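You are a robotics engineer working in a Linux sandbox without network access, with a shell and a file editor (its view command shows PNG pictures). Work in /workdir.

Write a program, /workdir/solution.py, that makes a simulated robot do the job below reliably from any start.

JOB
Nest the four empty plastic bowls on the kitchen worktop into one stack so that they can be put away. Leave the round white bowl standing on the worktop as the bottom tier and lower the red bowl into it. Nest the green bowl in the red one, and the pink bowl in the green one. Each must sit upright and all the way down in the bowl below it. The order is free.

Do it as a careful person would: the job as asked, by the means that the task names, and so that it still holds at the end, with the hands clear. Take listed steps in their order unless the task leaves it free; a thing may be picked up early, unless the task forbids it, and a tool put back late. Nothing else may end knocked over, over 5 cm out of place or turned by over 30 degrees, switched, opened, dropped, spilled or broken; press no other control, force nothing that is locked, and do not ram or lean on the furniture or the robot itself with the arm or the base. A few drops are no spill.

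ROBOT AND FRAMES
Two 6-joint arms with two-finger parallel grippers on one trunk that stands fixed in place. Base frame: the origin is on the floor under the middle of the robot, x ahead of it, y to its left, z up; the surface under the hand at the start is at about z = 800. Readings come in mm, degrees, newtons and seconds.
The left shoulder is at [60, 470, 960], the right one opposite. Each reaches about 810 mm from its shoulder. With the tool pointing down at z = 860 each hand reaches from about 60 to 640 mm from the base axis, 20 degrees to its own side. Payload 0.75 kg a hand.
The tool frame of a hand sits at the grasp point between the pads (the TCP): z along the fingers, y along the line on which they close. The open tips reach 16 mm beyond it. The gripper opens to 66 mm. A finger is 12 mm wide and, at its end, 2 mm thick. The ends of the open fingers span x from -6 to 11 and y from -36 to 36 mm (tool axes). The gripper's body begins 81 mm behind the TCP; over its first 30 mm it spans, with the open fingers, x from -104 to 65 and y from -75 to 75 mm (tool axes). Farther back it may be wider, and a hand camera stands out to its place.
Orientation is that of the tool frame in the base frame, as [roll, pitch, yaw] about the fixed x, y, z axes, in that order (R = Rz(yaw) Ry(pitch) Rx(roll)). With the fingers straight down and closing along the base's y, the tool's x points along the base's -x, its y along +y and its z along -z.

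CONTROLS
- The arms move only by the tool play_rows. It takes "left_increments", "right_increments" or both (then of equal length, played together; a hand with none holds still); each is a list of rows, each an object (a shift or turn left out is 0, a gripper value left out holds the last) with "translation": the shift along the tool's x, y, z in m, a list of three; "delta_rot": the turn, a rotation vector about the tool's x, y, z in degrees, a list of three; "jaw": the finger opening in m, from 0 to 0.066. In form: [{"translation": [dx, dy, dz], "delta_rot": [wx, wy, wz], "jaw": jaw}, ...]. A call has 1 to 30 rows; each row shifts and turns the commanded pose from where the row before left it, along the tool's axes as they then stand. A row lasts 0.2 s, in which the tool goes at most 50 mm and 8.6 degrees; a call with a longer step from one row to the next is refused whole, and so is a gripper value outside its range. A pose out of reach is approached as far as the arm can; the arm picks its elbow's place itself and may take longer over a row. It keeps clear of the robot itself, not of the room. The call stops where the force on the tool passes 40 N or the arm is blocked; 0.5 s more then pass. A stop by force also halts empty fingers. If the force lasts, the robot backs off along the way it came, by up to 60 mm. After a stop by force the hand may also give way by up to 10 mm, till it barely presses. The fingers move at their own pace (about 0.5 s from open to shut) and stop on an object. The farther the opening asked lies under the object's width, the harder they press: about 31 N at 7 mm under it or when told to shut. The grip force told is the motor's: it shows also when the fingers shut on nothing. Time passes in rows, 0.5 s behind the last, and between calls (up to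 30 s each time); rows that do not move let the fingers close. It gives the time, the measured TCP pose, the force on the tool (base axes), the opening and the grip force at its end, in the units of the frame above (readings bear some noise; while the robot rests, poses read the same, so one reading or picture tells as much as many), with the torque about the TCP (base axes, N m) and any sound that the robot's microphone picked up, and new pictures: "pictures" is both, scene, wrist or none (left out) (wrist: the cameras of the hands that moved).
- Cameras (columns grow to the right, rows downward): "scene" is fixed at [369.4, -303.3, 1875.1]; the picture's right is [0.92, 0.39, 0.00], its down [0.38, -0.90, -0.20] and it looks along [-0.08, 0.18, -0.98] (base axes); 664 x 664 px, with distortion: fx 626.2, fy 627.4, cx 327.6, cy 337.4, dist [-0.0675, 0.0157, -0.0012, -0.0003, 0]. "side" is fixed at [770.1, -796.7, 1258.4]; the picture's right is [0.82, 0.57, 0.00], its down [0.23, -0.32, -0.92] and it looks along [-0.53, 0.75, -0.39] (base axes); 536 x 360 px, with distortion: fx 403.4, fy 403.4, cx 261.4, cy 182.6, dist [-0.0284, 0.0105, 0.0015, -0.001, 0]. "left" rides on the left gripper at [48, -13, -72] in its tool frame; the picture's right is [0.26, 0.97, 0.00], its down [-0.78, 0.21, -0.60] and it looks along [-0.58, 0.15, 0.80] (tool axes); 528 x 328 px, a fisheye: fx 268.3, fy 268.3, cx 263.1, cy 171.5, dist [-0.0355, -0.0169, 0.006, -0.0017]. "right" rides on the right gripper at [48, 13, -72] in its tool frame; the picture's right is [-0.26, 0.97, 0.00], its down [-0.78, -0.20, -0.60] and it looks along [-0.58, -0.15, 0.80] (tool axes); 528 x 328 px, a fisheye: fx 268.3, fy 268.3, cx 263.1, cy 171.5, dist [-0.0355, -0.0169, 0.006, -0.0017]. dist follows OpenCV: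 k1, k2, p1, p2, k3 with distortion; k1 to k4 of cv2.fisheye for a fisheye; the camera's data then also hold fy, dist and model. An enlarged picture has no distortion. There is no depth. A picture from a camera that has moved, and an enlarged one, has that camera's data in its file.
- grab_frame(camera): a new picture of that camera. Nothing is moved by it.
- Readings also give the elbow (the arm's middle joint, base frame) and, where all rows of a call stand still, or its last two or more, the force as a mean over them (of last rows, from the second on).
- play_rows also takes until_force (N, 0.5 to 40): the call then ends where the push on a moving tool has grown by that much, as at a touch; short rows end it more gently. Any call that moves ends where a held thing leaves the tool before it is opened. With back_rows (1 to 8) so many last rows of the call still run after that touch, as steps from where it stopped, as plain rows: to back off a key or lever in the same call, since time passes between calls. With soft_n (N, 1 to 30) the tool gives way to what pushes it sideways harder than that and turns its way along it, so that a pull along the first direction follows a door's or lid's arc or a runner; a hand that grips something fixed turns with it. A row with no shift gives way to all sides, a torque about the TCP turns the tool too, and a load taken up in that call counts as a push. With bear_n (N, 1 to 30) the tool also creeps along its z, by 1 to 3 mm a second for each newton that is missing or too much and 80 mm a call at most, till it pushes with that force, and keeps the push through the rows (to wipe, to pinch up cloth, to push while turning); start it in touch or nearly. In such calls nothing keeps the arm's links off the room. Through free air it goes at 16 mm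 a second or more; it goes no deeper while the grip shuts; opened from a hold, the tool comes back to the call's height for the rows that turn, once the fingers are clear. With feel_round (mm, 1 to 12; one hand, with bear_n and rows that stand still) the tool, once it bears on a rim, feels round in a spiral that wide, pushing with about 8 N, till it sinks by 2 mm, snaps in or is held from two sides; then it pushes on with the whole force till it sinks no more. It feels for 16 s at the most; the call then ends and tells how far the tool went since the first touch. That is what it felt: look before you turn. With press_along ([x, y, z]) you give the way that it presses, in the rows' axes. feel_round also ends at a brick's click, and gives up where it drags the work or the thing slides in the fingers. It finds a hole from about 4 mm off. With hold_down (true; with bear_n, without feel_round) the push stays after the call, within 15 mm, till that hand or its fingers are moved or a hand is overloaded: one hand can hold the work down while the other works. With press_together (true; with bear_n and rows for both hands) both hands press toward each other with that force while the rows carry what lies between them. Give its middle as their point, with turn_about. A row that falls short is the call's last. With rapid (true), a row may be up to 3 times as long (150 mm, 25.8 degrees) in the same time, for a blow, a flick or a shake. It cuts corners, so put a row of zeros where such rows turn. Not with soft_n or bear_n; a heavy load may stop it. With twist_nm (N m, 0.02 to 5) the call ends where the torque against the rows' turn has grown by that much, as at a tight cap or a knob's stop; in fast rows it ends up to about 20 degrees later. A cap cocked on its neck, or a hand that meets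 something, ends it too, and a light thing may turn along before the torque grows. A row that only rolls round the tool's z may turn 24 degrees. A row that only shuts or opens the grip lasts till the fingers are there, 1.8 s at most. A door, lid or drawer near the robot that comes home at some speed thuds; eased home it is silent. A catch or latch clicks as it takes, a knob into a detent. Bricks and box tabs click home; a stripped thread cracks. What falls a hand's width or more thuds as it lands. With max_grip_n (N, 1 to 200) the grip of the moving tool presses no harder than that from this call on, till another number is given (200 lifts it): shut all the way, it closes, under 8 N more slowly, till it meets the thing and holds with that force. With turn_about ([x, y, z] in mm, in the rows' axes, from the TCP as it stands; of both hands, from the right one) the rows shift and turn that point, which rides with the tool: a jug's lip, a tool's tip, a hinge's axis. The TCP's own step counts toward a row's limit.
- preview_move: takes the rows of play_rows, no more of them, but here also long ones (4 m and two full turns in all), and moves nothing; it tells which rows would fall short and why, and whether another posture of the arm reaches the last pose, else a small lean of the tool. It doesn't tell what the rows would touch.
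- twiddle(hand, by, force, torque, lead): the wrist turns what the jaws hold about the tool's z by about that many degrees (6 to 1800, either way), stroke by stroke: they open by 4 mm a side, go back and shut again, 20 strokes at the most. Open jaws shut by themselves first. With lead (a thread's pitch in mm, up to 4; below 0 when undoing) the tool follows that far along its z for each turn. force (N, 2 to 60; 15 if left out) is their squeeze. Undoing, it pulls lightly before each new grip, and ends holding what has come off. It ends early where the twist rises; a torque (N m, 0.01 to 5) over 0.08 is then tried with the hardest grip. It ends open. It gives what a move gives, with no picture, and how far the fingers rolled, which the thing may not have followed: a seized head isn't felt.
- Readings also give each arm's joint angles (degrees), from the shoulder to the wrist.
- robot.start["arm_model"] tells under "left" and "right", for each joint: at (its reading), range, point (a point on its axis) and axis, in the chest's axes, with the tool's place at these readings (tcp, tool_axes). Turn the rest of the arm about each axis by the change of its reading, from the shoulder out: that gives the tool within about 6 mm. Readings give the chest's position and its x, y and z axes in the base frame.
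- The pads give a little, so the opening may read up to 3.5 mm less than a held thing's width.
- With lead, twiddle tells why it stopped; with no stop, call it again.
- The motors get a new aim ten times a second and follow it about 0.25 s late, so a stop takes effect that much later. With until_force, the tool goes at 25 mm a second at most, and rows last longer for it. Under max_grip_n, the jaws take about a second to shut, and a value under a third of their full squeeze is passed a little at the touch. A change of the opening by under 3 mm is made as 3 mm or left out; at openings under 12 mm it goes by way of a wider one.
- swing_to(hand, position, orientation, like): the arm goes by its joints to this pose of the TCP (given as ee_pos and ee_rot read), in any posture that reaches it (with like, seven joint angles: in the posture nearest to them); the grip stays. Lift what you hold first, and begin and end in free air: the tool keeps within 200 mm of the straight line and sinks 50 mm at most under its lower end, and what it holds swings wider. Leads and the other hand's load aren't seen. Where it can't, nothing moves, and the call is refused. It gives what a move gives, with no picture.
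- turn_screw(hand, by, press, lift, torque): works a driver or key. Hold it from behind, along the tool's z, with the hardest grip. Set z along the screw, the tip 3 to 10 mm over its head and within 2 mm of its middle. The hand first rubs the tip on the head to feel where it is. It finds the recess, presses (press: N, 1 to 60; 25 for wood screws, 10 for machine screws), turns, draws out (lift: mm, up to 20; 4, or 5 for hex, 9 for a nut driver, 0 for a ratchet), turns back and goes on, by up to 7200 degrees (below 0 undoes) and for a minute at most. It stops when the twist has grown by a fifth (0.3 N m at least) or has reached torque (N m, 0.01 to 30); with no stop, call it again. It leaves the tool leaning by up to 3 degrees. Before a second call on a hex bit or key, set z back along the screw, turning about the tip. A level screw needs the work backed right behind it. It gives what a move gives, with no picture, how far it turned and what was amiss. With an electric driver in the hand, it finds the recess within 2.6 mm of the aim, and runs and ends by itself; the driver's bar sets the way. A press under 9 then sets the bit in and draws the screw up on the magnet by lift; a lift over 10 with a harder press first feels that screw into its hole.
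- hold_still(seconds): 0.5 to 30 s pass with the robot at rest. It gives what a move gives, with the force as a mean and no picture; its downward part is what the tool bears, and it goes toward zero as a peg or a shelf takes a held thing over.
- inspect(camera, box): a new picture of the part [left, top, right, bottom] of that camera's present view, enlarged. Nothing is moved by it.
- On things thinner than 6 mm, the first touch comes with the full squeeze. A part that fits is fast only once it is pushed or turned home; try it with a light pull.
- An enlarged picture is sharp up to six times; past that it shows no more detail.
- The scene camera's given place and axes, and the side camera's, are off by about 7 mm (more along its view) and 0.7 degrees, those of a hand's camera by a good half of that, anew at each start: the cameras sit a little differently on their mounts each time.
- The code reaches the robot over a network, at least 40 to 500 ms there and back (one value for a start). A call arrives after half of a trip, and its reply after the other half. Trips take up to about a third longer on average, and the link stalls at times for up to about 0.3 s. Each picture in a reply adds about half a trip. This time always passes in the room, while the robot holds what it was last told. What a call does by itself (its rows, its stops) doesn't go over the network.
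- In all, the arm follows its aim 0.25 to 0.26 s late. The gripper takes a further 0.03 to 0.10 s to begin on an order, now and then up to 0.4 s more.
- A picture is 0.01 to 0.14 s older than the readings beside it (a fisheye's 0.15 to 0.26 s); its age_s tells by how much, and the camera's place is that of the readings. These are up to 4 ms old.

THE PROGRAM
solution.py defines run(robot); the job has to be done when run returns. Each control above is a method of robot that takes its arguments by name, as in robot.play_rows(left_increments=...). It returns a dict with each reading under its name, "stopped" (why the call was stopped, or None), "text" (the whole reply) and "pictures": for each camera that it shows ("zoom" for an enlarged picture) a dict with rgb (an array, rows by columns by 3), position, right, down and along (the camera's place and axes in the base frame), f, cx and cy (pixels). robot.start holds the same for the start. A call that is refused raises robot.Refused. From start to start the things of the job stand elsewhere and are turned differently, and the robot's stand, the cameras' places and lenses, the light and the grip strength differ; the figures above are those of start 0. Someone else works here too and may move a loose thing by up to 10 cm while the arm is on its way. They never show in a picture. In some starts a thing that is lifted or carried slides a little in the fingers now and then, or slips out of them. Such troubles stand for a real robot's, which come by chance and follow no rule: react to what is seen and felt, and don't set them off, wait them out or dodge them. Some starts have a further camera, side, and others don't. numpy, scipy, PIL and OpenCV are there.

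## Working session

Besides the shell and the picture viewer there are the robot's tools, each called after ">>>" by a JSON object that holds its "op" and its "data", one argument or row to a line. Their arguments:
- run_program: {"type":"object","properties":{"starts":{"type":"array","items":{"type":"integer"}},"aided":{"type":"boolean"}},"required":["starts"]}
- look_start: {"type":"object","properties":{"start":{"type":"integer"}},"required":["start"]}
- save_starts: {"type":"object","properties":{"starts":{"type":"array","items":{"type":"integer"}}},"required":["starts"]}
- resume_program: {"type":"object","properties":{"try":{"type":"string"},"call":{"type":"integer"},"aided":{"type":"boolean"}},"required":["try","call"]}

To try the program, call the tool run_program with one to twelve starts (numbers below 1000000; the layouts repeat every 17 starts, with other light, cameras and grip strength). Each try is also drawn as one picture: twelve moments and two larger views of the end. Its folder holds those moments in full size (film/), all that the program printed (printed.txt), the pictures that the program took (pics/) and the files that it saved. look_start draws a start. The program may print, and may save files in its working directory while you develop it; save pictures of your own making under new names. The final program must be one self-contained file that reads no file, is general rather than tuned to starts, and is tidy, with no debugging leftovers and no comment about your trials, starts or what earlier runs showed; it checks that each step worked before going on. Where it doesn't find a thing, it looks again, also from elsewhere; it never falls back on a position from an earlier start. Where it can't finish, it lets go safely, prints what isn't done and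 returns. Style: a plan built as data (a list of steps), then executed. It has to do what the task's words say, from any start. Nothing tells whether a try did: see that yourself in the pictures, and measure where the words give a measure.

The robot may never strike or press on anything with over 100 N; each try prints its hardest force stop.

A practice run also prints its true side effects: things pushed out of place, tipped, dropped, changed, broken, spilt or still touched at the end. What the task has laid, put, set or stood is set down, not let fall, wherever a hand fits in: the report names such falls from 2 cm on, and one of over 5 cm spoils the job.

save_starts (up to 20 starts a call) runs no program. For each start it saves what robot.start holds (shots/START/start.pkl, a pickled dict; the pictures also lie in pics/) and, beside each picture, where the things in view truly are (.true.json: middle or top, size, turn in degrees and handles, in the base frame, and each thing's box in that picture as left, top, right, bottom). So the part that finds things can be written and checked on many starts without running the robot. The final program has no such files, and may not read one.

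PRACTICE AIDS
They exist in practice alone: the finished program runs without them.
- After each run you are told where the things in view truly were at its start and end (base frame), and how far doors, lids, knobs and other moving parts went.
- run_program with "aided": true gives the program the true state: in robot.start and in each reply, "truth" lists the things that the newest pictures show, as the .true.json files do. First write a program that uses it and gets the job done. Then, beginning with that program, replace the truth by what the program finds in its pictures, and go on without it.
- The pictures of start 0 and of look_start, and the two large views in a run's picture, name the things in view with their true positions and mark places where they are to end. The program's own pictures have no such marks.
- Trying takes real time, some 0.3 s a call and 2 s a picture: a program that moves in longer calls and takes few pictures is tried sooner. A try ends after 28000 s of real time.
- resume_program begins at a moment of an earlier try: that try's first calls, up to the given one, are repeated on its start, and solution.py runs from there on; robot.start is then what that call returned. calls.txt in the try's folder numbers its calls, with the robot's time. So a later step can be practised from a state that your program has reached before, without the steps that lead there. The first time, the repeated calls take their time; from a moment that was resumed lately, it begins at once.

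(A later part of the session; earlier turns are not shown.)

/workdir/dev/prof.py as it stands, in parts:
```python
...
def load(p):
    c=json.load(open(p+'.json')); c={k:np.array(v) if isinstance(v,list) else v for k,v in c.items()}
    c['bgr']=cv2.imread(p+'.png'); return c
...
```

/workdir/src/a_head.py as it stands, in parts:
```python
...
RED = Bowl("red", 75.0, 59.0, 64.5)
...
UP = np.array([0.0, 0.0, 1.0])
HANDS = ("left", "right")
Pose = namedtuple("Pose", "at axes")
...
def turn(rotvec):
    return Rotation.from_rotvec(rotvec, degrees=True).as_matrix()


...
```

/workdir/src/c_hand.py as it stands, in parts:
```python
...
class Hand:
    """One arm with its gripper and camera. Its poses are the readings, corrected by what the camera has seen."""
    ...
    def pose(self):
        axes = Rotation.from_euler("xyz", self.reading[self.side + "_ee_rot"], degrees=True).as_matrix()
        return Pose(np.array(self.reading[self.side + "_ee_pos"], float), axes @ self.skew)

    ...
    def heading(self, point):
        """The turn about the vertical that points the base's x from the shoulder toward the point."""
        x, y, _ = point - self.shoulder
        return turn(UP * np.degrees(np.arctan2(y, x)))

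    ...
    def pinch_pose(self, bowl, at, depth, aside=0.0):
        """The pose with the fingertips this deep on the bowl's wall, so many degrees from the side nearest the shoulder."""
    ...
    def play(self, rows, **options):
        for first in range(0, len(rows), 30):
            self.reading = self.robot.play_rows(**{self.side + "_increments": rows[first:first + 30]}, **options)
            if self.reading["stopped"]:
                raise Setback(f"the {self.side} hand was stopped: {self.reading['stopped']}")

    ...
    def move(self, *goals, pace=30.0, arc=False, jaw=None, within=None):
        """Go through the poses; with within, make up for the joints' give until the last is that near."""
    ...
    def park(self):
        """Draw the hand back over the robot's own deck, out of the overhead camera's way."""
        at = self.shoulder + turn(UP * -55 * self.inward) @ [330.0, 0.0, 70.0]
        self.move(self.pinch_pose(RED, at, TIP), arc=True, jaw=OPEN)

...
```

```bash
cd /workdir && for s in 3 4; do echo "=== $s"; cut -c1-190 runs/007_start$s/printed.txt | grep -v 'overhead\|ring\|after\|lifted' | head -75; done
```

```text
=== 3
[  7  17.8] survey   white | r[ 500 -401  859]t0y-83 w[ 587 -120  871]t0y-103 g[450  80 856]t0y-90 p[446 316 861]t0y-179
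[  7  17.8] STEP     pick right red None
[  9  21.9] sight    r red   sh 0.89/0.89 at [ 494.9 -407.6  848.7] n [1.7 1.1] err [ -5.1  -6.6 -10.6] tilt 0
[ 11  24.6] sight    r red   sh 0.83/0.83 at [ 499.7 -401.9  853. ] n [-0.3  0.4] err [-0.3 -0.9 -6.3] tilt 0
[ 13  26.4] sight    r red   sh 0.70/0.72 at [ 500.3 -401.   853.1] n [-0.1 -0.5] err [ 0.3  0.  -6.1] tilt 0
[ 13  26.4] before shut [-0.6  0.5  1.2]
[ 14  27.6] shut     2.2 | r[ 500 -400  859]t0y-82 w[ 587 -120  871]t0y-103 g[450  80 856]t0y-90 p[446 316 861]t0y-179
[ 16  29.1] held     r red   sh 0.28/0.48 at [ 487.9 -402.1  876. ] n [1.4 0.9] err [ 2.9 -1.1 -7.2] tilt 2 depth 12.0 tool [  1.9 -64.5  29.5] [ -0.3 -21.1] w 2.2
[ 16  29.1] STEP     nest right red None
[ 20  35.9] held     r red   sh 0.28/0.51 at [ 589.6 -116.   935.9] n [1.2 1.3] err [ 3.6 -4.  -6.4] tilt 1 depth 8.9 tool [  1.5 -63.8  34.3] [ -0.7 -22.4] w 2.2
[ 20  35.9] base     r white sh 0.20/0.20 at [ 588.3 -125.8  865.9] n [-0.  0.] err [ 1.3 -5.8 -5.3] tilt 0 rel [ 1.3  9.8 69.9] true [-1.  8. 71.]
[ 23  39.1] held     r red   sh 0.28/0.52 at [ 587.  -126.1  894.3] n [0.6 0.3] err [ 1.  -4.1 -5.9] tilt 1 depth 11.5 tool [  1.  -63.4  32.6] [ -0.7 -23.2] w 2.2
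[ 23  39.1] base     r white sh 0.18/0.18 at [ 588.  -124.3  866.4] n [0. 0.] err [ 1.  -4.3 -4.9] tilt 0 rel [-0.9 -1.8 28. ] true [-1. -2. 29.]
[ 25  40.9] base     r white sh 0.12/0.24 at [ 590.4 -126.6  866.3] n [0. 0.] err [ 3.4 -6.6 -5. ] tilt 0 rel [-1.5  2.1  5.2] true [ 2. -1.  6.]
[ 25  40.9] gap      9.98722374855754 [-1.5  2.1 11.7]
[ 25  40.9] release   | r[ 589 -121  877]t1y-57 w[ 587 -120  871]t0y-103 g[450  80 856]t0y-90 p[446 316 861]t0y-179
[ 26  42.5] opened    | r[ 590 -122  866]t5y-57 w[ 586 -119  871]t1y-102 g[450  80 856]t0y-90 p[446 316 861]t0y-179
[ 27  44.5] out      [ -0.5   8.7 -31.6] | r[ 578 -125  863]t0y-60 w[ 578 -124  871]t0y-102 g[450  80 856]t0y-90 p[446 316 861]t0y-179
[ 27  44.5] STEP     check right red None
[ 30  49.5] STEP     pick right green None
[ 32  53.1] sight    r green sh 0.74/0.78 at [455.7  71.4 847.7] n [-0.6 -0.2] err [ 5.7 -8.6 -8.1] tilt 0
[ 34  55.2] sight    r green sh 0.76/0.78 at [453.8  72.4 848.2] n [0.5 0.4] err [ 3.8 -7.6 -7.6] tilt 0
[ 36  57.0] sight    r green sh 0.79/0.81 at [453.7  73.9 850.1] n [0.4 0.1] err [ 3.7 -6.1 -5.7] tilt 0
[ 36  57.0] before shut [-2.4 -2.2 -2.3]
[ 38  59.2] shut     3.8 | r[ 578 -125  863]t0y-60 w[ 578 -124  871]t0y-102 g[455  79 858]t3y-95 p[446 316 861]t0y-179
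[ 40  60.8] held     r green sh 0.25/0.46 at [449.1  58.9 861.2] n [3.1 0.3] err [ 4.1 -7.1 -4.6] tilt 4 depth 16.1 tool [  8.1 -60.   23.9] [  2.1 -21.1] w 3.8
[ 40  60.8] STEP     nest right green None
[ 43  65.8] held     r green sh 0.27/0.44 at [ 593.8 -135.5  940.1] n [ 1.3 -2.6] err [ 1.8 -6.5 -5.7] tilt 3 depth 15.2 tool [ 11.4 -59.4  25.1] [  3.6 -21.2] w 3.4
[ 43  65.8] base     r white sh 0.19/0.19 at [ 579.8 -129.2  864.5] n [ 0. -0.] err [ 1.8 -5.2 -6.7] tilt 0 rel [13.9 -6.3 75.6] true [14.  -5.  74.5]
[ 47  70.8] held     r green sh 0.27/0.44 at [ 579.6 -128.8  893.4] n [-0.3  0. ] err [ 1.6 -5.8 -3.3] tilt 0 depth 15.2 tool [ 11.3 -59.5  25.1] [  3.6 -21.2] w 3.4
[ 47  70.8] base     r white sh 0.16/0.16 at [ 580.1 -128.9  864.9] n [0. 0.] err [ 2.1 -4.9 -6.4] tilt 0 rel [-0.5  0.1 28.5] true [ 0.   1.  25.5]
[ 49  72.4] base     r white sh 0.22/0.23 at [ 580.  -128.5  867.2] n [-0.   0.1] err [ 2.  -4.5 -4.1] tilt 0 rel [-1.1  0.8  5.9] true [-1.   1.   5.5]
[ 49  72.4] gap      12.772652027967979 [-1.1  0.8 11.4]
[ 49  72.4] release   | r[ 578 -125  863]t0y-60 w[ 578 -124  871]t0y-102 g[ 577 -123  877]t1y-121 p[446 316 861]t0y-179
[ 50  74.0] opened    | r[ 576 -125  864]t2y-59 w[ 576 -124  872]t2y-101 g[ 577 -123  872]t3y-121 p[446 316 861]t0y-179
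[ 51  76.0] out      [  0.6   8.7 -30.2] | r[ 566 -129  863]t0y-57 w[ 567 -129  871]t0y-100 g[ 566 -129  864]t0y-126 p[446 316 861]t0y-179
[ 51  76.0] STEP     check right green None
[ 54  81.0] STEP     pick left pink None
[ 56  83.3] sight    l pink  sh 0.71/0.73 at [443.5 314.1 862.8] n [-0.2  3.3] err [-2.5 -1.9  1.5] tilt 0
[ 58  85.8] sight    l pink  sh 0.64/0.65 at [445.8 323.9 861.3] n [-0.3 -0.1] err [-0.2  7.9  0.1] tilt 0
[ 60  87.5] sight    l pink  sh 0.64/0.65 at [447.2 325.4 861.2] n [-0.3 -0.4] err [ 1.2  9.4 -0. ] tilt 0
[ 60  87.5] before shut [1.2 1.5 0.4]
[ 61  88.7] shut     2.2 | r[ 566 -129  863]t0y-57 w[ 567 -129  871]t0y-100 g[ 566 -129  864]t0y-126 p[444 312 862]t3y176
[ 63  90.3] held     l pink  sh 0.23/0.46 at [428.2 325.8 887.1] n [ 0.7 -2.7] err [0.2 4.8 0.9] tilt 3 depth 17.2 tool [-2.8 61.7 23.4] [-2.8 20.9] w 2.2
[ 63  90.3] STEP     set_down left pink [488.8 231.3 861. ]
[ 67  95.5] held     l pink  sh 0.23/0.47 at [496.8 247.9 949.2] n [-0.2 -0.2] err [-0.2  4.9  1.9] tilt 1 depth 16.4 tool [-3.  61.6 24.1] [-3.2 20.9] w 2.2
[ 70  99.0] held     l pink  sh 0.24/0.46 at [497.1 247.  884.1] n [-0.1  0.3] err [2.1 7.  1.8] tilt 0 depth 15.5 tool [-2.5 61.8 24.7] [-2.9 20.6] w 2.2
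[ 71 100.7] release   | r[ 566 -129  863]t0y-57 w[ 567 -129  871]t0y-100 g[ 566 -129  864]t0y-126 p[494 241 862]t0y169
[ 72 101.7] opened    | r[ 566 -129  863]t0y-57 w[ 567 -129  871]t0y-100 g[ 566 -129  864]t0y-126 p[494 240 862]t2y169
[ 73 103.7] out      [ -0.2  -6.4 -37.7] | r[ 566 -129  863]t0y-57 w[ 567 -129  871]t0y-100 g[ 566 -129  864]t0y-126 p[494 240 862]t2y169
[ 74 106.7] STEP     pick right pink None
[ 76 111.2] sight    r pink  sh 0.81/0.82 at [498.3 233.9 852.8] n [-1.7 -1. ] err [ 4.3 -6.1 -9.4] tilt 2
[ 78 113.6] sight    r pink  sh 0.82/0.82 at [495.8 236.6 849.6] n [0.2 0.1] err [  1.8  -3.4 -12.6] tilt 2
[ 83 117.3] sight    r pink  sh 0.83/0.87 at [489.9 238.2 852.5] n [0.1 0.4] err [-4.1 -1.8 -9.8] tilt 2
[ 83 117.3] before shut [ -4.8 -13.5  13.1]
[ 88 121.9] shut     3.6 | r[ 566 -129  863]t0y-57 w[ 567 -129  871]t0y-100 g[ 566 -129  864]t0y-126 p[502 231 885]t25y159
[ 90 123.5] held     r pink  sh 0.23/0.55 at [458.3 187.  875.8] n [ -9.5 -11.4] err [-21.7 -16.   -5.4] tilt 23 depth 26.1 tool [ -3.4 -58.3  21.6] [ -2.1 -27.2] w 3.6
[ 90 123.5] STEP     nest right pink None
[ 93 129.4] held     r pink  sh 0.28/0.47 at [ 586.3 -125.9  932.3] n [-1.  -8.7] err [-2.7 -7.9 -8.9] tilt 10 depth 6.2 tool [ 10.5 -60.7  36.2] [  2.4 -22.6] w 3.6
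[ 93 129.4] base     r white sh 0.17/0.17 at [ 564.2 -130.2  863.6] n [ 0. -0.] err [-2.8 -1.2 -7.7] tilt 0 rel [22.1  4.3 68.8] true [22. 11. 70.]
[ 98 134.8] held     r pink  sh 0.27/0.46 at [ 562.2 -129.6  905.2] n [ 0.3 -0.1] err [ 0.2 -6.6 -6. ] tilt 1 depth 5.9 tool [ 10.5 -60.7  36.4] [  2.5 -22.5] w 3.6
[ 98 134.8] base     r white sh 0.17/0.17 at [ 568.2 -133.4  863.8] n [0. 0.] err [ 1.2 -4.4 -7.4] tilt 0 rel [-6.1  3.8 41.4] true [-5.  6. 40.]
[101 137.7] base     r white sh 0.19/0.29 at [ 569.  -135.4  871.4] n [-0.4 -0.1] err [ 1.  -7.4  0.1] tilt 0 rel [0.1 2.4 3.6] true [ 2.  1. 11.]
[101 137.7] gap      3.0 [ 0.1  2.4 -4.9]
[101 137.7] release   | r[ 568 -128  863]t0y-56 w[ 568 -128  871]t0y-99 g[ 569 -128  864]t0y-124 p[ 570 -127  882]t3y133
[102 139.4] opened    | r[ 569 -128  863]t0y-56 w[ 568 -128  871]t0y-99 g[ 569 -128  864]t0y-124 p[ 569 -128  878]t0y128
[103 141.4] out      [  1.7   8.9 -32.3] | r[ 561 -130  863]t0y-54 w[ 561 -130  871]t0y-97 g[ 562 -130  864]t0y-122 p[ 562 -130  878]t0y130
[103 141.4] STEP     check right pink None
[107 146.2] survey   pink | r[ 561 -130  863]t0y-54 w[ 561 -130  871]t0y-97 g[ 562 -130  864]t0y-122 p[ 562 -130  878]t0y130
=== 4
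[  7  18.2] survey   white | r[ 521 -333  859]t0y-89 w[ 536 -150  871]t0y-84 g[496  51 856]t0y117 p[501 293 861]t0y-117
[  7  18.2] STEP     pick right red None
[  9  23.0] sight    r red   sh 0.72/0.73 at [ 522.  -330.4  863.8] n [-2.2  0.4] err [1.  2.6 4.6] tilt 0
[ 12  27.0] sight    r red   sh 0.77/0.81 at [ 518.1 -327.6  859.9] n [-0.2 -0.2] err [-2.9  5.4  0.6] tilt 0
[ 15  30.3] sight    r red   sh 0.76/0.78 at [ 518.9 -326.8  859.4] n [-0.2 -0.2] err [-2.1  6.2  0.1] tilt 0
[ 15  30.3] before shut [-0.8 -1.6  0.2]
[ 16  32.1] shut     3.8 | r[ 521 -330  860]t2y-86 w[ 536 -150  871]t0y-84 g[496  51 856]t0y117 p[501 293 861]t0y-117
[ 18  33.9] held     r red   sh 0.31/0.54 at [ 503.4 -325.2  882.4] n [1.3 3.3] err [-2.6  6.8  0.2] tilt 3 depth 15.2 tool [ -4.  -63.7  27.4] [ -2.7 -21.8] w 3.5
[ 18  33.9] STEP     nest right red None
[ 22  40.4] held     r red   sh 0.31/0.53 at [ 535.2 -145.3  949.6] n [1.3 0.5] err [-4.8  2.7  2.3] tilt 1 depth 18.1 tool [ -3.8 -63.1  25.8] [ -2.2 -23. ] w 3.5
[ 22  40.4] base     r white sh 0.21/0.21 at [ 532.3 -147.   872.7] n [-0.  0.] err [-3.7  3.   1.5] tilt 0 rel [ 2.8  1.7 76.8] true [ 4.  2. 76.]
[ 25  44.3] held     r red   sh 0.29/0.54 at [ 533.7 -145.7  898.9] n [-1.  -0.1] err [-5.3  4.3  0.7] tilt 1 depth 15.4 tool [ -4.  -63.4  27.8] [ -2.7 -22.3] w 3.5
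[ 25  44.3] base     r white sh 0.15/0.21 at [ 532.6 -145.2  872.9] n [-0.  0.] err [-3.4  4.8  1.7] tilt 0 rel [ 1.  -0.5 26. ] true [ 3.  0. 27.]
[ 27  46.3] base     r white sh 0.22/0.24 at [ 531.3 -146.3  873. ] n [-0.  0.] err [-4.7  3.7  1.7] tilt 0 rel [0.3 2.2 8.3] true [1. 1. 9.]
[ 27  46.3] gap      13.507293629514834 [ 0.3  2.2 14.8]
[ 27  46.3] release   | r[ 537 -149  880]t1y-66 w[ 536 -150  871]t0y-84 g[496  51 856]t0y117 p[501 293 861]t0y-117
[ 28  47.9] opened    | r[ 538 -149  874]t1y-66 w[ 535 -151  872]t1y-85 g[496  51 856]t0y117 p[501 293 861]t0y-117
[ 29  50.0] out      [  1.1   6.  -35.7] | r[ 530 -155  863]t1y-65 w[ 530 -156  871]t0y-86 g[496  51 856]t0y117 p[501 293 861]t0y-117
[ 29  50.0] STEP     check right red None
[ 32  55.1] STEP     pick right green None
[ 34  58.9] sight    r green sh 0.83/0.94 at [491.2  55.7 855.4] n [-1.  -0.6] err [-4.8  4.7 -0.3] tilt 0
[ 37  62.6] sight    r green sh 0.81/0.83 at [489.7  56.1 856.3] n [0.6 0.6] err [-6.3  5.1  0.5] tilt 0
[ 40  66.1] sight    r green sh 0.68/0.73 at [491.5  57.3 857.7] n [-0.2  0.1] err [-4.5  6.3  1.9] tilt 0
[ 40  66.1] before shut [2.3 0.3 0.5]
[ 41  67.7] shut     3.8 | r[ 530 -155  863]t1y-65 w[ 530 -156  871]t0y-86 g[498  51 857]t1y115 p[501 293 861]t0y-117
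[ 43  69.5] held     r green sh 0.24/0.48 at [483.6  42.8 869.9] n [1.9 1.4] err [-4.4  5.8  2.2] tilt 2 depth 16.2 tool [  7.9 -60.   23.8] [  0.2 -21.2] w 3.8
[ 43  69.5] STEP     nest right green None
[ 48  77.0] held     r green sh 0.25/0.46 at [ 527.3 -149.1  951.8] n [ 1.2 -0.9] err [-4.7  3.9  3.1] tilt 2 depth 17.6 tool [  9.8 -59.3  23.4] [  1.5 -22.1] w 3.5
[ 48  77.0] base     r white sh 0.17/0.18 at [ 525.7 -150.9  872.6] n [-0.  0.] err [-4.3  5.1  1.3] tilt 0 rel [ 1.6  1.9 79.2] true [ 2.   3.  77.5]
[ 51  81.2] held     r green sh 0.26/0.47 at [ 524.6 -151.5  901.1] n [0.2 0.1] err [-6.4  6.5  3.3] tilt 1 depth 18.2 tool [  9.6 -59.3  23.1] [  1.6 -22.3] w 3.5
[ 51  81.2] base     r white sh 0.16/0.16 at [ 525.9 -149.1  873. ] n [0. 0.] err [-4.1  6.9  1.7] tilt 0 rel [-1.3 -2.4 28.1] true [ 1.  -2.  26.5]
[ 53  83.2] base     r white sh 0.15/0.18 at [ 526.4 -149.1  873.4] n [0. 0.] err [-3.6  6.9  2.1] tilt 0 rel [ 1.   0.6 10.5] true [4.  1.  9.5]
[ 53  83.2] gap      15.0 [ 1.   0.6 16. ]
[ 53  83.2] release   | r[ 530 -155  863]t1y-65 w[ 530 -156  871]t0y-86 g[ 534 -155  881]t1y94 p[501 293 861]t0y-117
[ 54  84.9] opened    | r[ 530 -155  863]t1y-64 w[ 530 -156  871]t0y-86 g[ 533 -155  871]t2y93 p[501 293 861]t0y-117
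[ 55  87.0] out      [ -0.    6.2 -37.3] | r[ 523 -158  863]t1y-63 w[ 524 -159  871]t0y-85 g[ 523 -158  867]t1y91 p[501 293 861]t0y-117
[ 55  87.0] STEP     check right green None
[ 58  92.2] STEP     pick left pink None
[ 60  95.1] sight    l pink  sh 0.92/1.00 at [494.6 297.7 854.4] n [2.4 0.8] err [-6.4  4.7 -6.8] tilt 0
[ 63  99.4] sight    l pink  sh 0.79/0.81 at [500.5 299.5 857.9] n [-0.2 -0. ] err [-0.5  6.5 -3.3] tilt 0
[ 66 103.0] sight    l pink  sh 0.82/0.82 at [501.3 299.5 857.7] n [-0.2 -0.2] err [ 0.3  6.5 -3.5] tilt 0
[ 66 103.0] before shut [0.5 0.2 0. ]
[ 67 104.5] shut     2.1 | r[ 523 -158  863]t1y-63 w[ 524 -159  871]t0y-85 g[ 523 -158  867]t1y91 p[503 296 862]t2y-113
[ 69 106.3] held     l pink  sh 0.28/0.49 at [491.1 309.6 884.4] n [1.9 1.7] err [ 0.1  6.6 -1.9] tilt 2 depth 16.5 tool [ 8.5 61.5 24.4] [ 1.8 21.4] w 2.1
[ 69 106.3] STEP     set_down left pink [527.1 228.7 861. ]
[ 73 111.9] held     l pink  sh 0.28/0.49 at [513.6 220.7 942.3] n [-0.7  1.2] err [ 1.6  7.7 -3.9] tilt 1 depth 8.0 tool [ 9.4 61.8 31.8] [ 2.8 20.4] w 2.1
[ 78 118.3] held     l pink  sh 0.28/0.48 at [507.6 222.2 880.8] n [ 1.1 -0.7] err [ 1.6  8.2 -2.5] tilt 1 depth 10.5 tool [ 9.  61.5 30.3] [ 2.7 21.2] w 2.1
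[ 80 121.6] release   | r[ 523 -158  863]t1y-63 w[ 524 -159  871]t0y-85 g[ 523 -158  867]t1y91 p[508 213 862]t0y-119
[ 81 123.2] opened    | r[ 523 -158  863]t1y-63 w[ 524 -159  871]t0y-85 g[ 523 -158  867]t1y91 p[508 212 861]t0y-119
[ 82 125.3] out      [  1.   -5.8 -37.5] | r[ 523 -158  863]t1y-63 w[ 524 -159  871]t0y-85 g[ 523 -158  867]t1y91 p[508 212 861]t0y-119
[ 83 128.5] STEP     pick right pink None
[ 85 133.2] sight    r pink  sh 0.84/0.91 at [502.2 218.1 862.2] n [ 0.6 -0.1] err [-5.8  6.1  0.9] tilt 0
[ 87 135.8] sight    r pink  sh 0.68/0.74 at [501.  216.8 864.7] n [-0.8  0.5] err [-7.   4.8  3.5] tilt 0
[ 89 138.0] sight    r pink  sh 0.59/0.73 at [500.8 217.8 865.9] n [0.1 0.4] err [-7.2  5.8  4.7] tilt 0
[ 89 138.0] before shut [-1.   0.7 -0.8]
[ 90 139.6] shut     2.4 | r[ 523 -158  863]t1y-63 w[ 524 -159  871]t0y-85 g[ 523 -158  867]t1y91 p[503 219 883]t24y-108
[ 92 141.3] held     r pink  sh 0.23/0.53 at [471.9 190.5 885.2] n [-16.  -17.3] err [-15.1  -1.5   1. ] tilt 23 depth 15.8 tool [ -7.8 -61.7  22.9] [ -4.  -19.1] w 2.4
[ 92 141.3] STEP     nest right pink None
[ 96 149.4] held     r pink  sh 0.29/0.53 at [ 520.4 -153.3  950.8] n [ 0.7 -0.1] err [-1.6  4.7 -0.5] tilt 2 depth 7.1 tool [ -8.  -61.4  32.3] [ -3.6 -19.8] w 2.1
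[ 96 149.4] base     r white sh 0.21/0.23 at [ 519.9 -155.   872.3] n [ 0.1 -0.1] err [-4.1  4.   1.1] tilt 0 rel [ 0.5  1.7 78.4] true [-2.  1. 80.]
[ 99 153.3] held     r pink  sh 0.28/0.53 at [ 519.9 -153.9  914.3] n [-0.2 -0.4] err [-2.1  5.1 -0.9] tilt 1 depth 6.7 tool [ -8.1 -61.4  32.4] [ -3.5 -19.6] w 2.1
[ 99 153.3] base     r white sh 0.23/0.24 at [ 520.3 -154.6  872.3] n [0.1 0. ] err [-3.7  4.4  1.1] tilt 0 rel [-0.4  0.7 42. ] true [-2.  0. 44.]
[101 155.5] base     r white sh 0.27/0.28 at [ 520.7 -154.   872.3] n [0. 0.] err [-3.3  5.   1. ] tilt 0 rel [-0.4 -0.2 12.9] true [-2. -1. 14.]
[101 155.5] gap      3.0 [-0.4 -0.2  4.4]
[101 155.5] release   | r[ 523 -158  863]t1y-63 w[ 524 -159  871]t0y-85 g[ 523 -158  867]t1y91 p[ 522 -160  885]t1y-130
[102 157.0] opened    | r[ 523 -158  863]t1y-63 w[ 524 -159  871]t0y-85 g[ 523 -158  867]t1y91 p[ 523 -158  880]t1y-125
[103 159.2] out      [  0.7   5.8 -34.9] | r[ 522 -159  863]t1y-63 w[ 523 -160  871]t0y-85 g[ 522 -159  865]t1y86 p[ 522 -159  878]t1y-130
[103 159.2] STEP     check right pink None
[107 164.1] survey   pink | r[ 522 -159  863]t1y-63 w[ 523 -160  871]t0y-85 g[ 522 -159  865]t1y86 p[ 522 -159  878]t1y-130
```

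View /workdir/runs/007_start2/film.png

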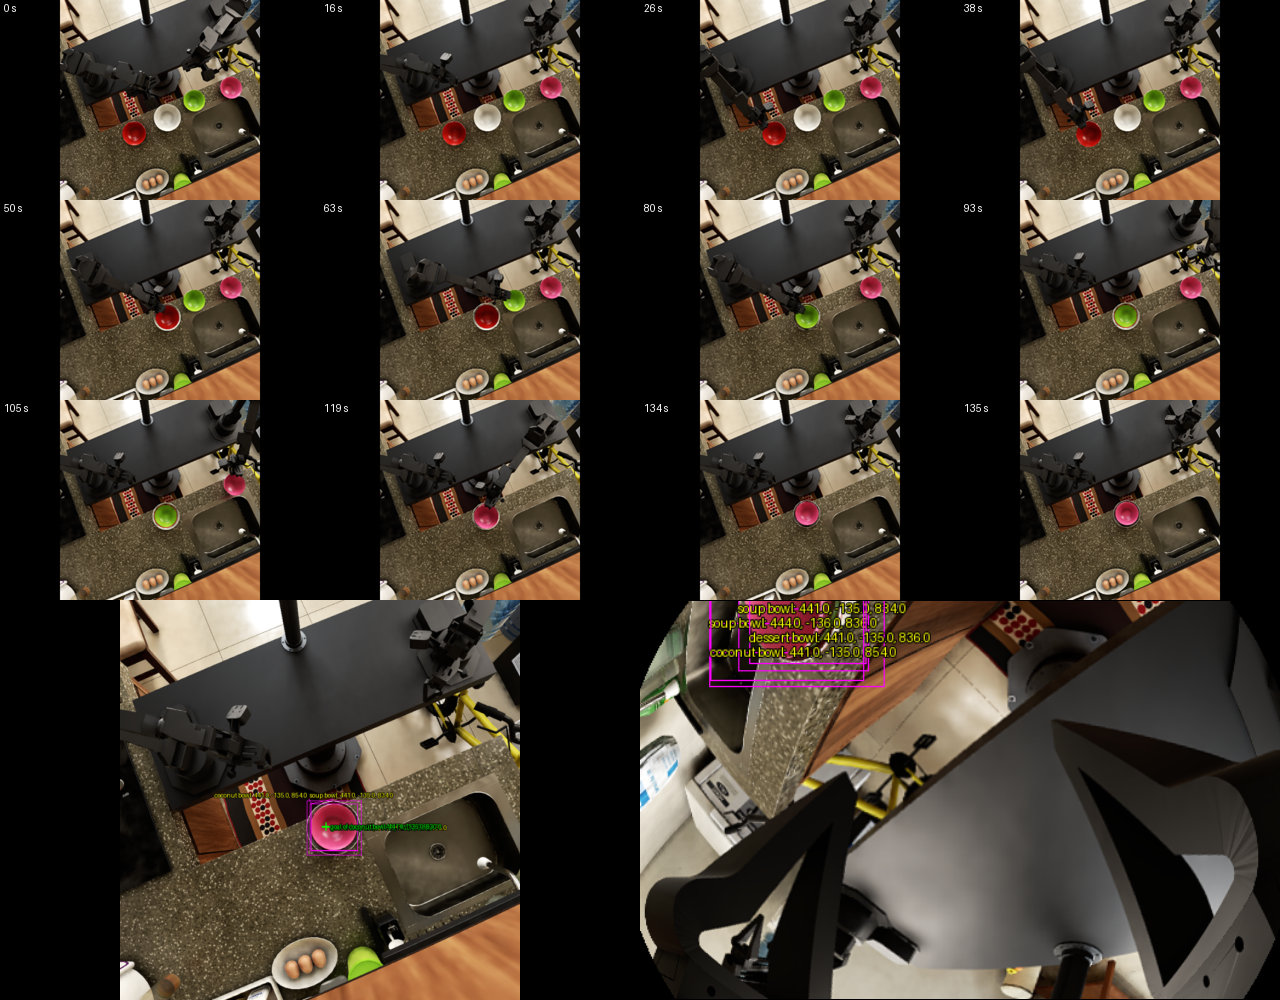

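```bash
cd /workdir && ls shots/2 shots/2/pics | head -30; python3 - <<'EOF'
import json,glob
f=glob.glob('/workdir/shots/2/pics/*scene*.true.json')[0]
d=json.load(open(f))
for t in (d if isinstance(d,list) else d.get('things',d)):
    if 'bowl' in str(t): print(t)
import pickle
s=pickle.load(open('/workdir/shots/2/start.pkl','rb'))
print(s.keys()); print(s['arm_model']['right'])
EOF
ls -la --time-style=full-iso runs/007_start*/film.png runs/007_start*/solution.py
```

```text
shots/2:
pics
start.pkl

shots/2/pics:
000_left.json
000_left.png
000_left.true.json
000_right.json
000_right.png
000_right.true.json
000_scene.json
000_scene.png
000_scene.true.json
000_side.json
000_side.png
000_side.true.json
{'name': 'soup bowl', 'centre': [474.0, -374.0, 830.0], 'size': [150.0, 143.0, 59.0], 'yaw': -171.0, 'tilt': 0, 'foot_top_z': [800.0, 859.0], 'box': [207, 403, 285, 483]}
{'name': 'soup bowl', 'centre': [466.0, -142.0, 836.0], 'size': [170.0, 162.0, 71.0], 'yaw': 21.0, 'tilt': 0, 'foot_top_z': [800.0, 871.0], 'box': [311, 346, 401, 436]}
{'name': 'dessert bowl', 'centre': [436.0, 61.0, 828.0], 'size': [140.0, 133.0, 56.0], 'yaw': -88.0, 'tilt': 0, 'foot_top_z': [800.0, 856.0], 'box': [410, 298, 482, 370]}
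{'name': 'coconut bowl', 'centre': [455.0, 315.0, 831.0], 'size': [144.0, 137.0, 61.0], 'yaw': -85.0, 'tilt': 0, 'foot_top_z': [800.0, 861.0], 'box': [532, 255, 605, 328]}
dict_keys(['stopped', 'text', 'clock', 'left_ee_pos', 'left_ee_rot', 'left_ft_force', 'left_moment', 'left_width', 'left_grip_force', 'left_joint angles', 'left_elbow', 'right_ee_pos', 'right_ee_rot', 'right_ft_force', 'right_moment', 'right_width', 'right_grip_force', 'right_joint angles', 'right_elbow', 'chest position', 'chest axes', 'pictures', 'arm_model'])
{'at': [49.34, 2.94, 0.0, 71.24, 0.08, 106.43, 49.28], 'range': [[-175.0, 175.0], [-104.0, 70.0], [0.0, 0.0], [2.0, 178.0], [-175.0, 175.0], [-105.0, 126.0], [-175.0, 175.0]], 'point': [[60.0, -470.0, -48.1], [60.0, -470.0, 0.0], [60.0, -470.0, 0.0], [108.8, -413.2, 296.5], [234.2, -267.2, 351.1], [296.9, -194.2, 378.3], [296.0, -195.0, 273.6]], 'axis': [[0.0, 0.0, 1.0], [-0.7586, 0.6516, 0.0], [0.0, 0.0, 0.0], [-0.7586, 0.6516, 0.0], [0.6269, 0.7298, 0.2725], [-0.7588, 0.6513, 0.0013], [-0.0079, -0.0073, -0.9999]], 'slides': [False, False, False, False, False, False, False], 'tcp': [295.4, -195.7, 178.6], 'tool_axes': [[-1.0, -0.0006, 0.0071], [-0.0007, 1.0, -0.0073], [-0.0071, -0.0073, -0.9999]]}
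-rw-r--r-- 1 agent agent 1226187 1970-01-01 00:00:00.000000000 +0000 runs/007_start0/film.png
-rw-r--r-- 1 agent agent   35993 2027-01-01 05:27:52.843952672 +0000 runs/007_start0/solution.py
-rw-r--r-- 1 agent agent 1209703 1970-01-01 00:00:00.000000000 +0000 runs/007_start1/film.png
-rw-r--r-- 1 agent agent   35993 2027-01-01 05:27:54.757142168 +0000 runs/007_start1/solution.py
-rw-r--r-- 1 agent agent 1309460 1970-01-01 00:00:00.000000000 +0000 runs/007_start2/film.png
-rw-r--r-- 1 agent agent   35993 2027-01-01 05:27:55.044847931 +0000 runs/007_start2/solution.py
-rw-r--r-- 1 agent agent 1316564 1970-01-01 00:00:00.000000000 +0000 runs/007_start3/film.png
-rw-r--r-- 1 agent agent   35993 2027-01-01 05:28:32.242670964 +0000 runs/007_start3/solution.py
-rw-r--r-- 1 agent agent 1272911 1970-01-01 00:00:00.000000000 +0000 runs/007_start4/film.png
-rw-r--r-- 1 agent agent   35993 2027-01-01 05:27:53.684628082 +0000 runs/007_start4/solution.py
-rw-r--r-- 1 agent agent 1263384 1970-01-01 00:00:00.000000000 +0000 runs/007_start5/film.png
-rw-r--r-- 1 agent agent   35993 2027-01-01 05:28:32.486641979 +0000 runs/007_start5/solution.py
```

```bash
cd /workdir && cat > dev/exp_fric.py <<'EOF'
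import pickle
def run(robot):
    log=[]
    class R:
        start=robot.start
        def play_rows(s,**kw):
            r=robot.play_rows(**kw); log.append((kw,{k:v for k,v in r.items() if k not in('pictures','text','truth')})); return r
    hands=[Hand(R(),s) for s in HANDS]
    for h in hands: h.park()
    for h,dist in ((hands[1],520),(hands[1],700),(hands[0],640)):
        at=h.shoulder+turn(UP*-45*h.inward)@[dist,0,10.]
        p=h.pinch_pose(RED,at,15)
        h.move(Pose(p.at+40*UP,p.axes),arc=True); h.move(p,pace=10)
        log.append(('mark',dist))
        H=h.heading(at)
        for d,n in (([0,0,6],8),([0,0,-10],5),([6,0,0],4),([-6,0,0],5),([0,6,0],4),([0,-6,0],5)):
            for i in range(n):
                h.play([{"translation":((H@d)@h.pose.axes/1000).tolist()},{}])
        h.park()
    pickle.dump(({k:v for k,v in robot.start.items() if k!='pictures'},log),open('fric.pkl','wb'))
EOF
cat src/a_head.py src/b_vision.py src/c_hand.py dev/exp_fric.py > solution.py
```

```text
(no output)
```

>>> {"op": "run_program", "data": {
  "starts": [0,2,3,21,39,57]
}}

```text
start 0: the program crashed; ended at 74 s after 51 calls; force stops 1, the hardest at 40 N; side effects: none; picture: runs/008_start0/film.png
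truly, at the start (base frame, mm): soup bowl middle [414.0, -336.0, 830.0], turned -141.0 degrees; soup bowl middle [405.0, -100.0, 836.0], turned -90.0 degrees; dessert bowl middle [383.0, 89.0, 828.0], turned -85.0 degrees; coconut bowl middle [400.0, 250.0, 831.0], turned -90.0 degrees
truly, at the end (base frame, mm): soup bowl middle [414.0, -336.0, 830.0], turned -141.0 degrees; soup bowl middle [405.0, -100.0, 836.0], turned -90.0 degrees; dessert bowl middle [383.0, 89.0, 828.0], turned -85.0 degrees; coconut bowl middle [400.0, 250.0, 831.0], turned -90.0 degrees; steel fork middle [725.0, -100.0, 889.0], turned -178.0 degrees; rice paddle middle [760.0, -110.0, 899.0], turned 0.0 degrees; cutlery holder middle [750.0, -103.0, 850.0], turned -90.0 degrees; training cup middle [831.0, -63.0, 946.0], turned -12.0 degrees; feeding bottle middle [840.0, 22.0, 994.0], turned -90.0 degrees; medicine cup middle [835.0, 75.0, 962.0], turned -90.0 degrees; canister lid middle [830.0, -220.0, 941.0], turned -90.0 degrees; canister middle [830.0, -220.0, 871.0], turned -90.0 degrees; kitchen tap lever middle [883.0, 142.0, 866.0], turned to -0.0 degrees (shut 0.0, open 85.0); egg middle [757.0, -343.0, 823.0], turned -5.0 degrees; drinking glass middle [740.0, 120.0, 1291.0], turned -90.0 degrees
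truly, parts that move: kitchen tap lever turns from 0 (shut) to 85 (open) degrees: -0 at the start, -0 to -0 on the way, -0 at the end
Traceback (most recent call last):
  File "solution.py", line 446, in run
    h.play([{"translation":((H@d)@h.pose.axes/1000).tolist()},{}])
    ~~~~~~^^^^^^^^^^^^^^^^^^^^^^^^^^^^^^^^^^^^^^^^^^^^^^^^^^^^^^^^
  File "solution.py", line 348, in play
    raise Setback(f"the {self.side} hand was stopped: {self.reading['stopped']}")
<run_path>.Setback: the right hand was stopped: stopped in row 2 (right hand): the force on the tool passed its limit at 40 N (the readings are from after the stop); the commanded pose is now the measured one

start 2: the program ran to its end; ended at 151 s after 106 calls; force stops 0; side effects: none; picture: runs/008_start2/film.png
truly, at the start (base frame, mm): soup bowl middle [474.0, -374.0, 830.0], turned -171.0 degrees; soup bowl middle [466.0, -142.0, 836.0], turned 21.0 degrees; dessert bowl middle [436.0, 61.0, 828.0], turned -88.0 degrees; coconut bowl middle [455.0, 315.0, 831.0], turned -85.0 degrees
truly, at the end (base frame, mm): soup bowl middle [474.0, -374.0, 830.0], turned -171.0 degrees; soup bowl middle [466.0, -142.0, 836.0], turned 21.0 degrees; dessert bowl middle [436.0, 61.0, 828.0], turned -88.0 degrees; coconut bowl middle [455.0, 315.0, 831.0], turned -85.0 degrees

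start 3: the program ran to its end; ended at 136 s after 106 calls; force stops 0; side effects: none; picture: runs/008_start3/film.png
truly, at the start (base frame, mm): soup bowl middle [500.0, -401.0, 830.0], turned -83.0 degrees; soup bowl middle [587.0, -120.0, 836.0], turned -103.0 degrees; dessert bowl middle [450.0, 80.0, 828.0], turned -90.0 degrees; coconut bowl middle [446.0, 316.0, 831.0], turned -179.0 degrees
truly, at the end (base frame, mm): soup bowl middle [500.0, -401.0, 830.0], turned -83.0 degrees; soup bowl middle [587.0, -120.0, 836.0], turned -103.0 degrees; dessert bowl middle [450.0, 80.0, 828.0], turned -90.0 degrees; coconut bowl middle [446.0, 316.0, 831.0], turned -179.0 degrees

start 21: the program ran to its end; ended at 132 s after 106 calls; force stops 0; side effects: none; picture: runs/008_start21/film.png
truly, at the start (base frame, mm): soup bowl middle [521.0, -333.0, 830.0], turned -89.0 degrees; soup bowl middle [536.0, -150.0, 836.0], turned -84.0 degrees; dessert bowl middle [496.0, 51.0, 828.0], turned 117.0 degrees; coconut bowl middle [501.0, 293.0, 831.0], turned -117.0 degrees
truly, at the end (base frame, mm): soup bowl middle [521.0, -333.0, 830.0], turned -89.0 degrees; soup bowl middle [536.0, -150.0, 836.0], turned -84.0 degrees; dessert bowl middle [496.0, 51.0, 828.0], turned 117.0 degrees; coconut bowl middle [501.0, 293.0, 831.0], turned -117.0 degrees

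start 39: the program crashed; ended at 73 s after 40 calls; force stops 1, the hardest at 40 N; side effects: none; picture: runs/008_start39/film.png
truly, at the start (base frame, mm): soup bowl middle [536.0, -328.0, 830.0], turned -94.0 degrees; soup bowl middle [455.0, -100.0, 836.0], turned -90.0 degrees; dessert bowl middle [450.0, 80.0, 828.0], turned -90.0 degrees; coconut bowl middle [453.0, 275.0, 831.0], turned -80.0 degrees
truly, at the end (base frame, mm): soup bowl middle [536.0, -328.0, 830.0], turned -94.0 degrees; soup bowl middle [455.0, -100.0, 836.0], turned -90.0 degrees; dessert bowl middle [450.0, 80.0, 828.0], turned -90.0 degrees; coconut bowl middle [453.0, 275.0, 831.0], turned -80.0 degrees; steel fork middle [775.0, -100.0, 889.0], turned -178.0 degrees; rice paddle middle [810.0, -110.0, 899.0], turned 0.0 degrees; cutlery holder middle [800.0, -103.0, 850.0], turned -90.0 degrees; training cup middle [881.0, -63.0, 946.0], turned -12.0 degrees; feeding bottle middle [890.0, 22.0, 994.0], turned -90.0 degrees; medicine cup middle [885.0, 75.0, 962.0], turned -90.0 degrees; canister lid middle [880.0, -220.0, 941.0], turned -90.0 degrees; canister middle [880.0, -220.0, 871.0], turned -90.0 degrees; egg middle [807.0, -343.0, 823.0], turned -5.0 degrees
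Traceback (most recent call last):
  File "solution.py", line 441, in run
    h.move(Pose(p.at+40*UP,p.axes),arc=True); h.move(p,pace=10)
                                              ~~~~~~^^^^^^^^^^^
  File "solution.py", line 387, in move
    self.play(rows)
    ~~~~~~~~~^^^^^^
  File "solution.py", line 348, in play
    raise Setback(f"the {self.side} hand was stopped: {self.reading['stopped']}")
<run_path>.Setback: the right hand was stopped: stopped in row 6 (right hand): the force on the tool passed its limit at 40 N (the readings are from after the stop); the commanded pose is now the measured one

start 57: the program ran to its end; ended at 186 s after 106 calls; force stops 0; side effects: none; picture: runs/008_start57/film.png
truly, at the start (base frame, mm): soup bowl middle [428.0, -360.0, 830.0], turned -21.0 degrees; soup bowl middle [405.0, -100.0, 836.0], turned -90.0 degrees; dessert bowl middle [399.0, 127.0, 828.0], turned 81.0 degrees; coconut bowl middle [398.0, 381.0, 831.0], turned -117.0 degrees; steel fork middle [725.0, -100.0, 889.0], turned -178.0 degrees; rice paddle middle [760.0, -110.0, 899.0], turned 0.0 degrees
truly, at the end (base frame, mm): soup bowl middle [428.0, -360.0, 830.0], turned -21.0 degrees; soup bowl middle [405.0, -100.0, 836.0], turned -90.0 degrees; dessert bowl middle [399.0, 127.0, 828.0], turned 81.0 degrees; coconut bowl middle [398.0, 381.0, 831.0], turned -117.0 degrees
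truly, parts that move: kitchen tap lever turns from 0 (shut) to 85 (open) degrees: -0 at the start, -0 to -0 on the way, -0 at the end
```

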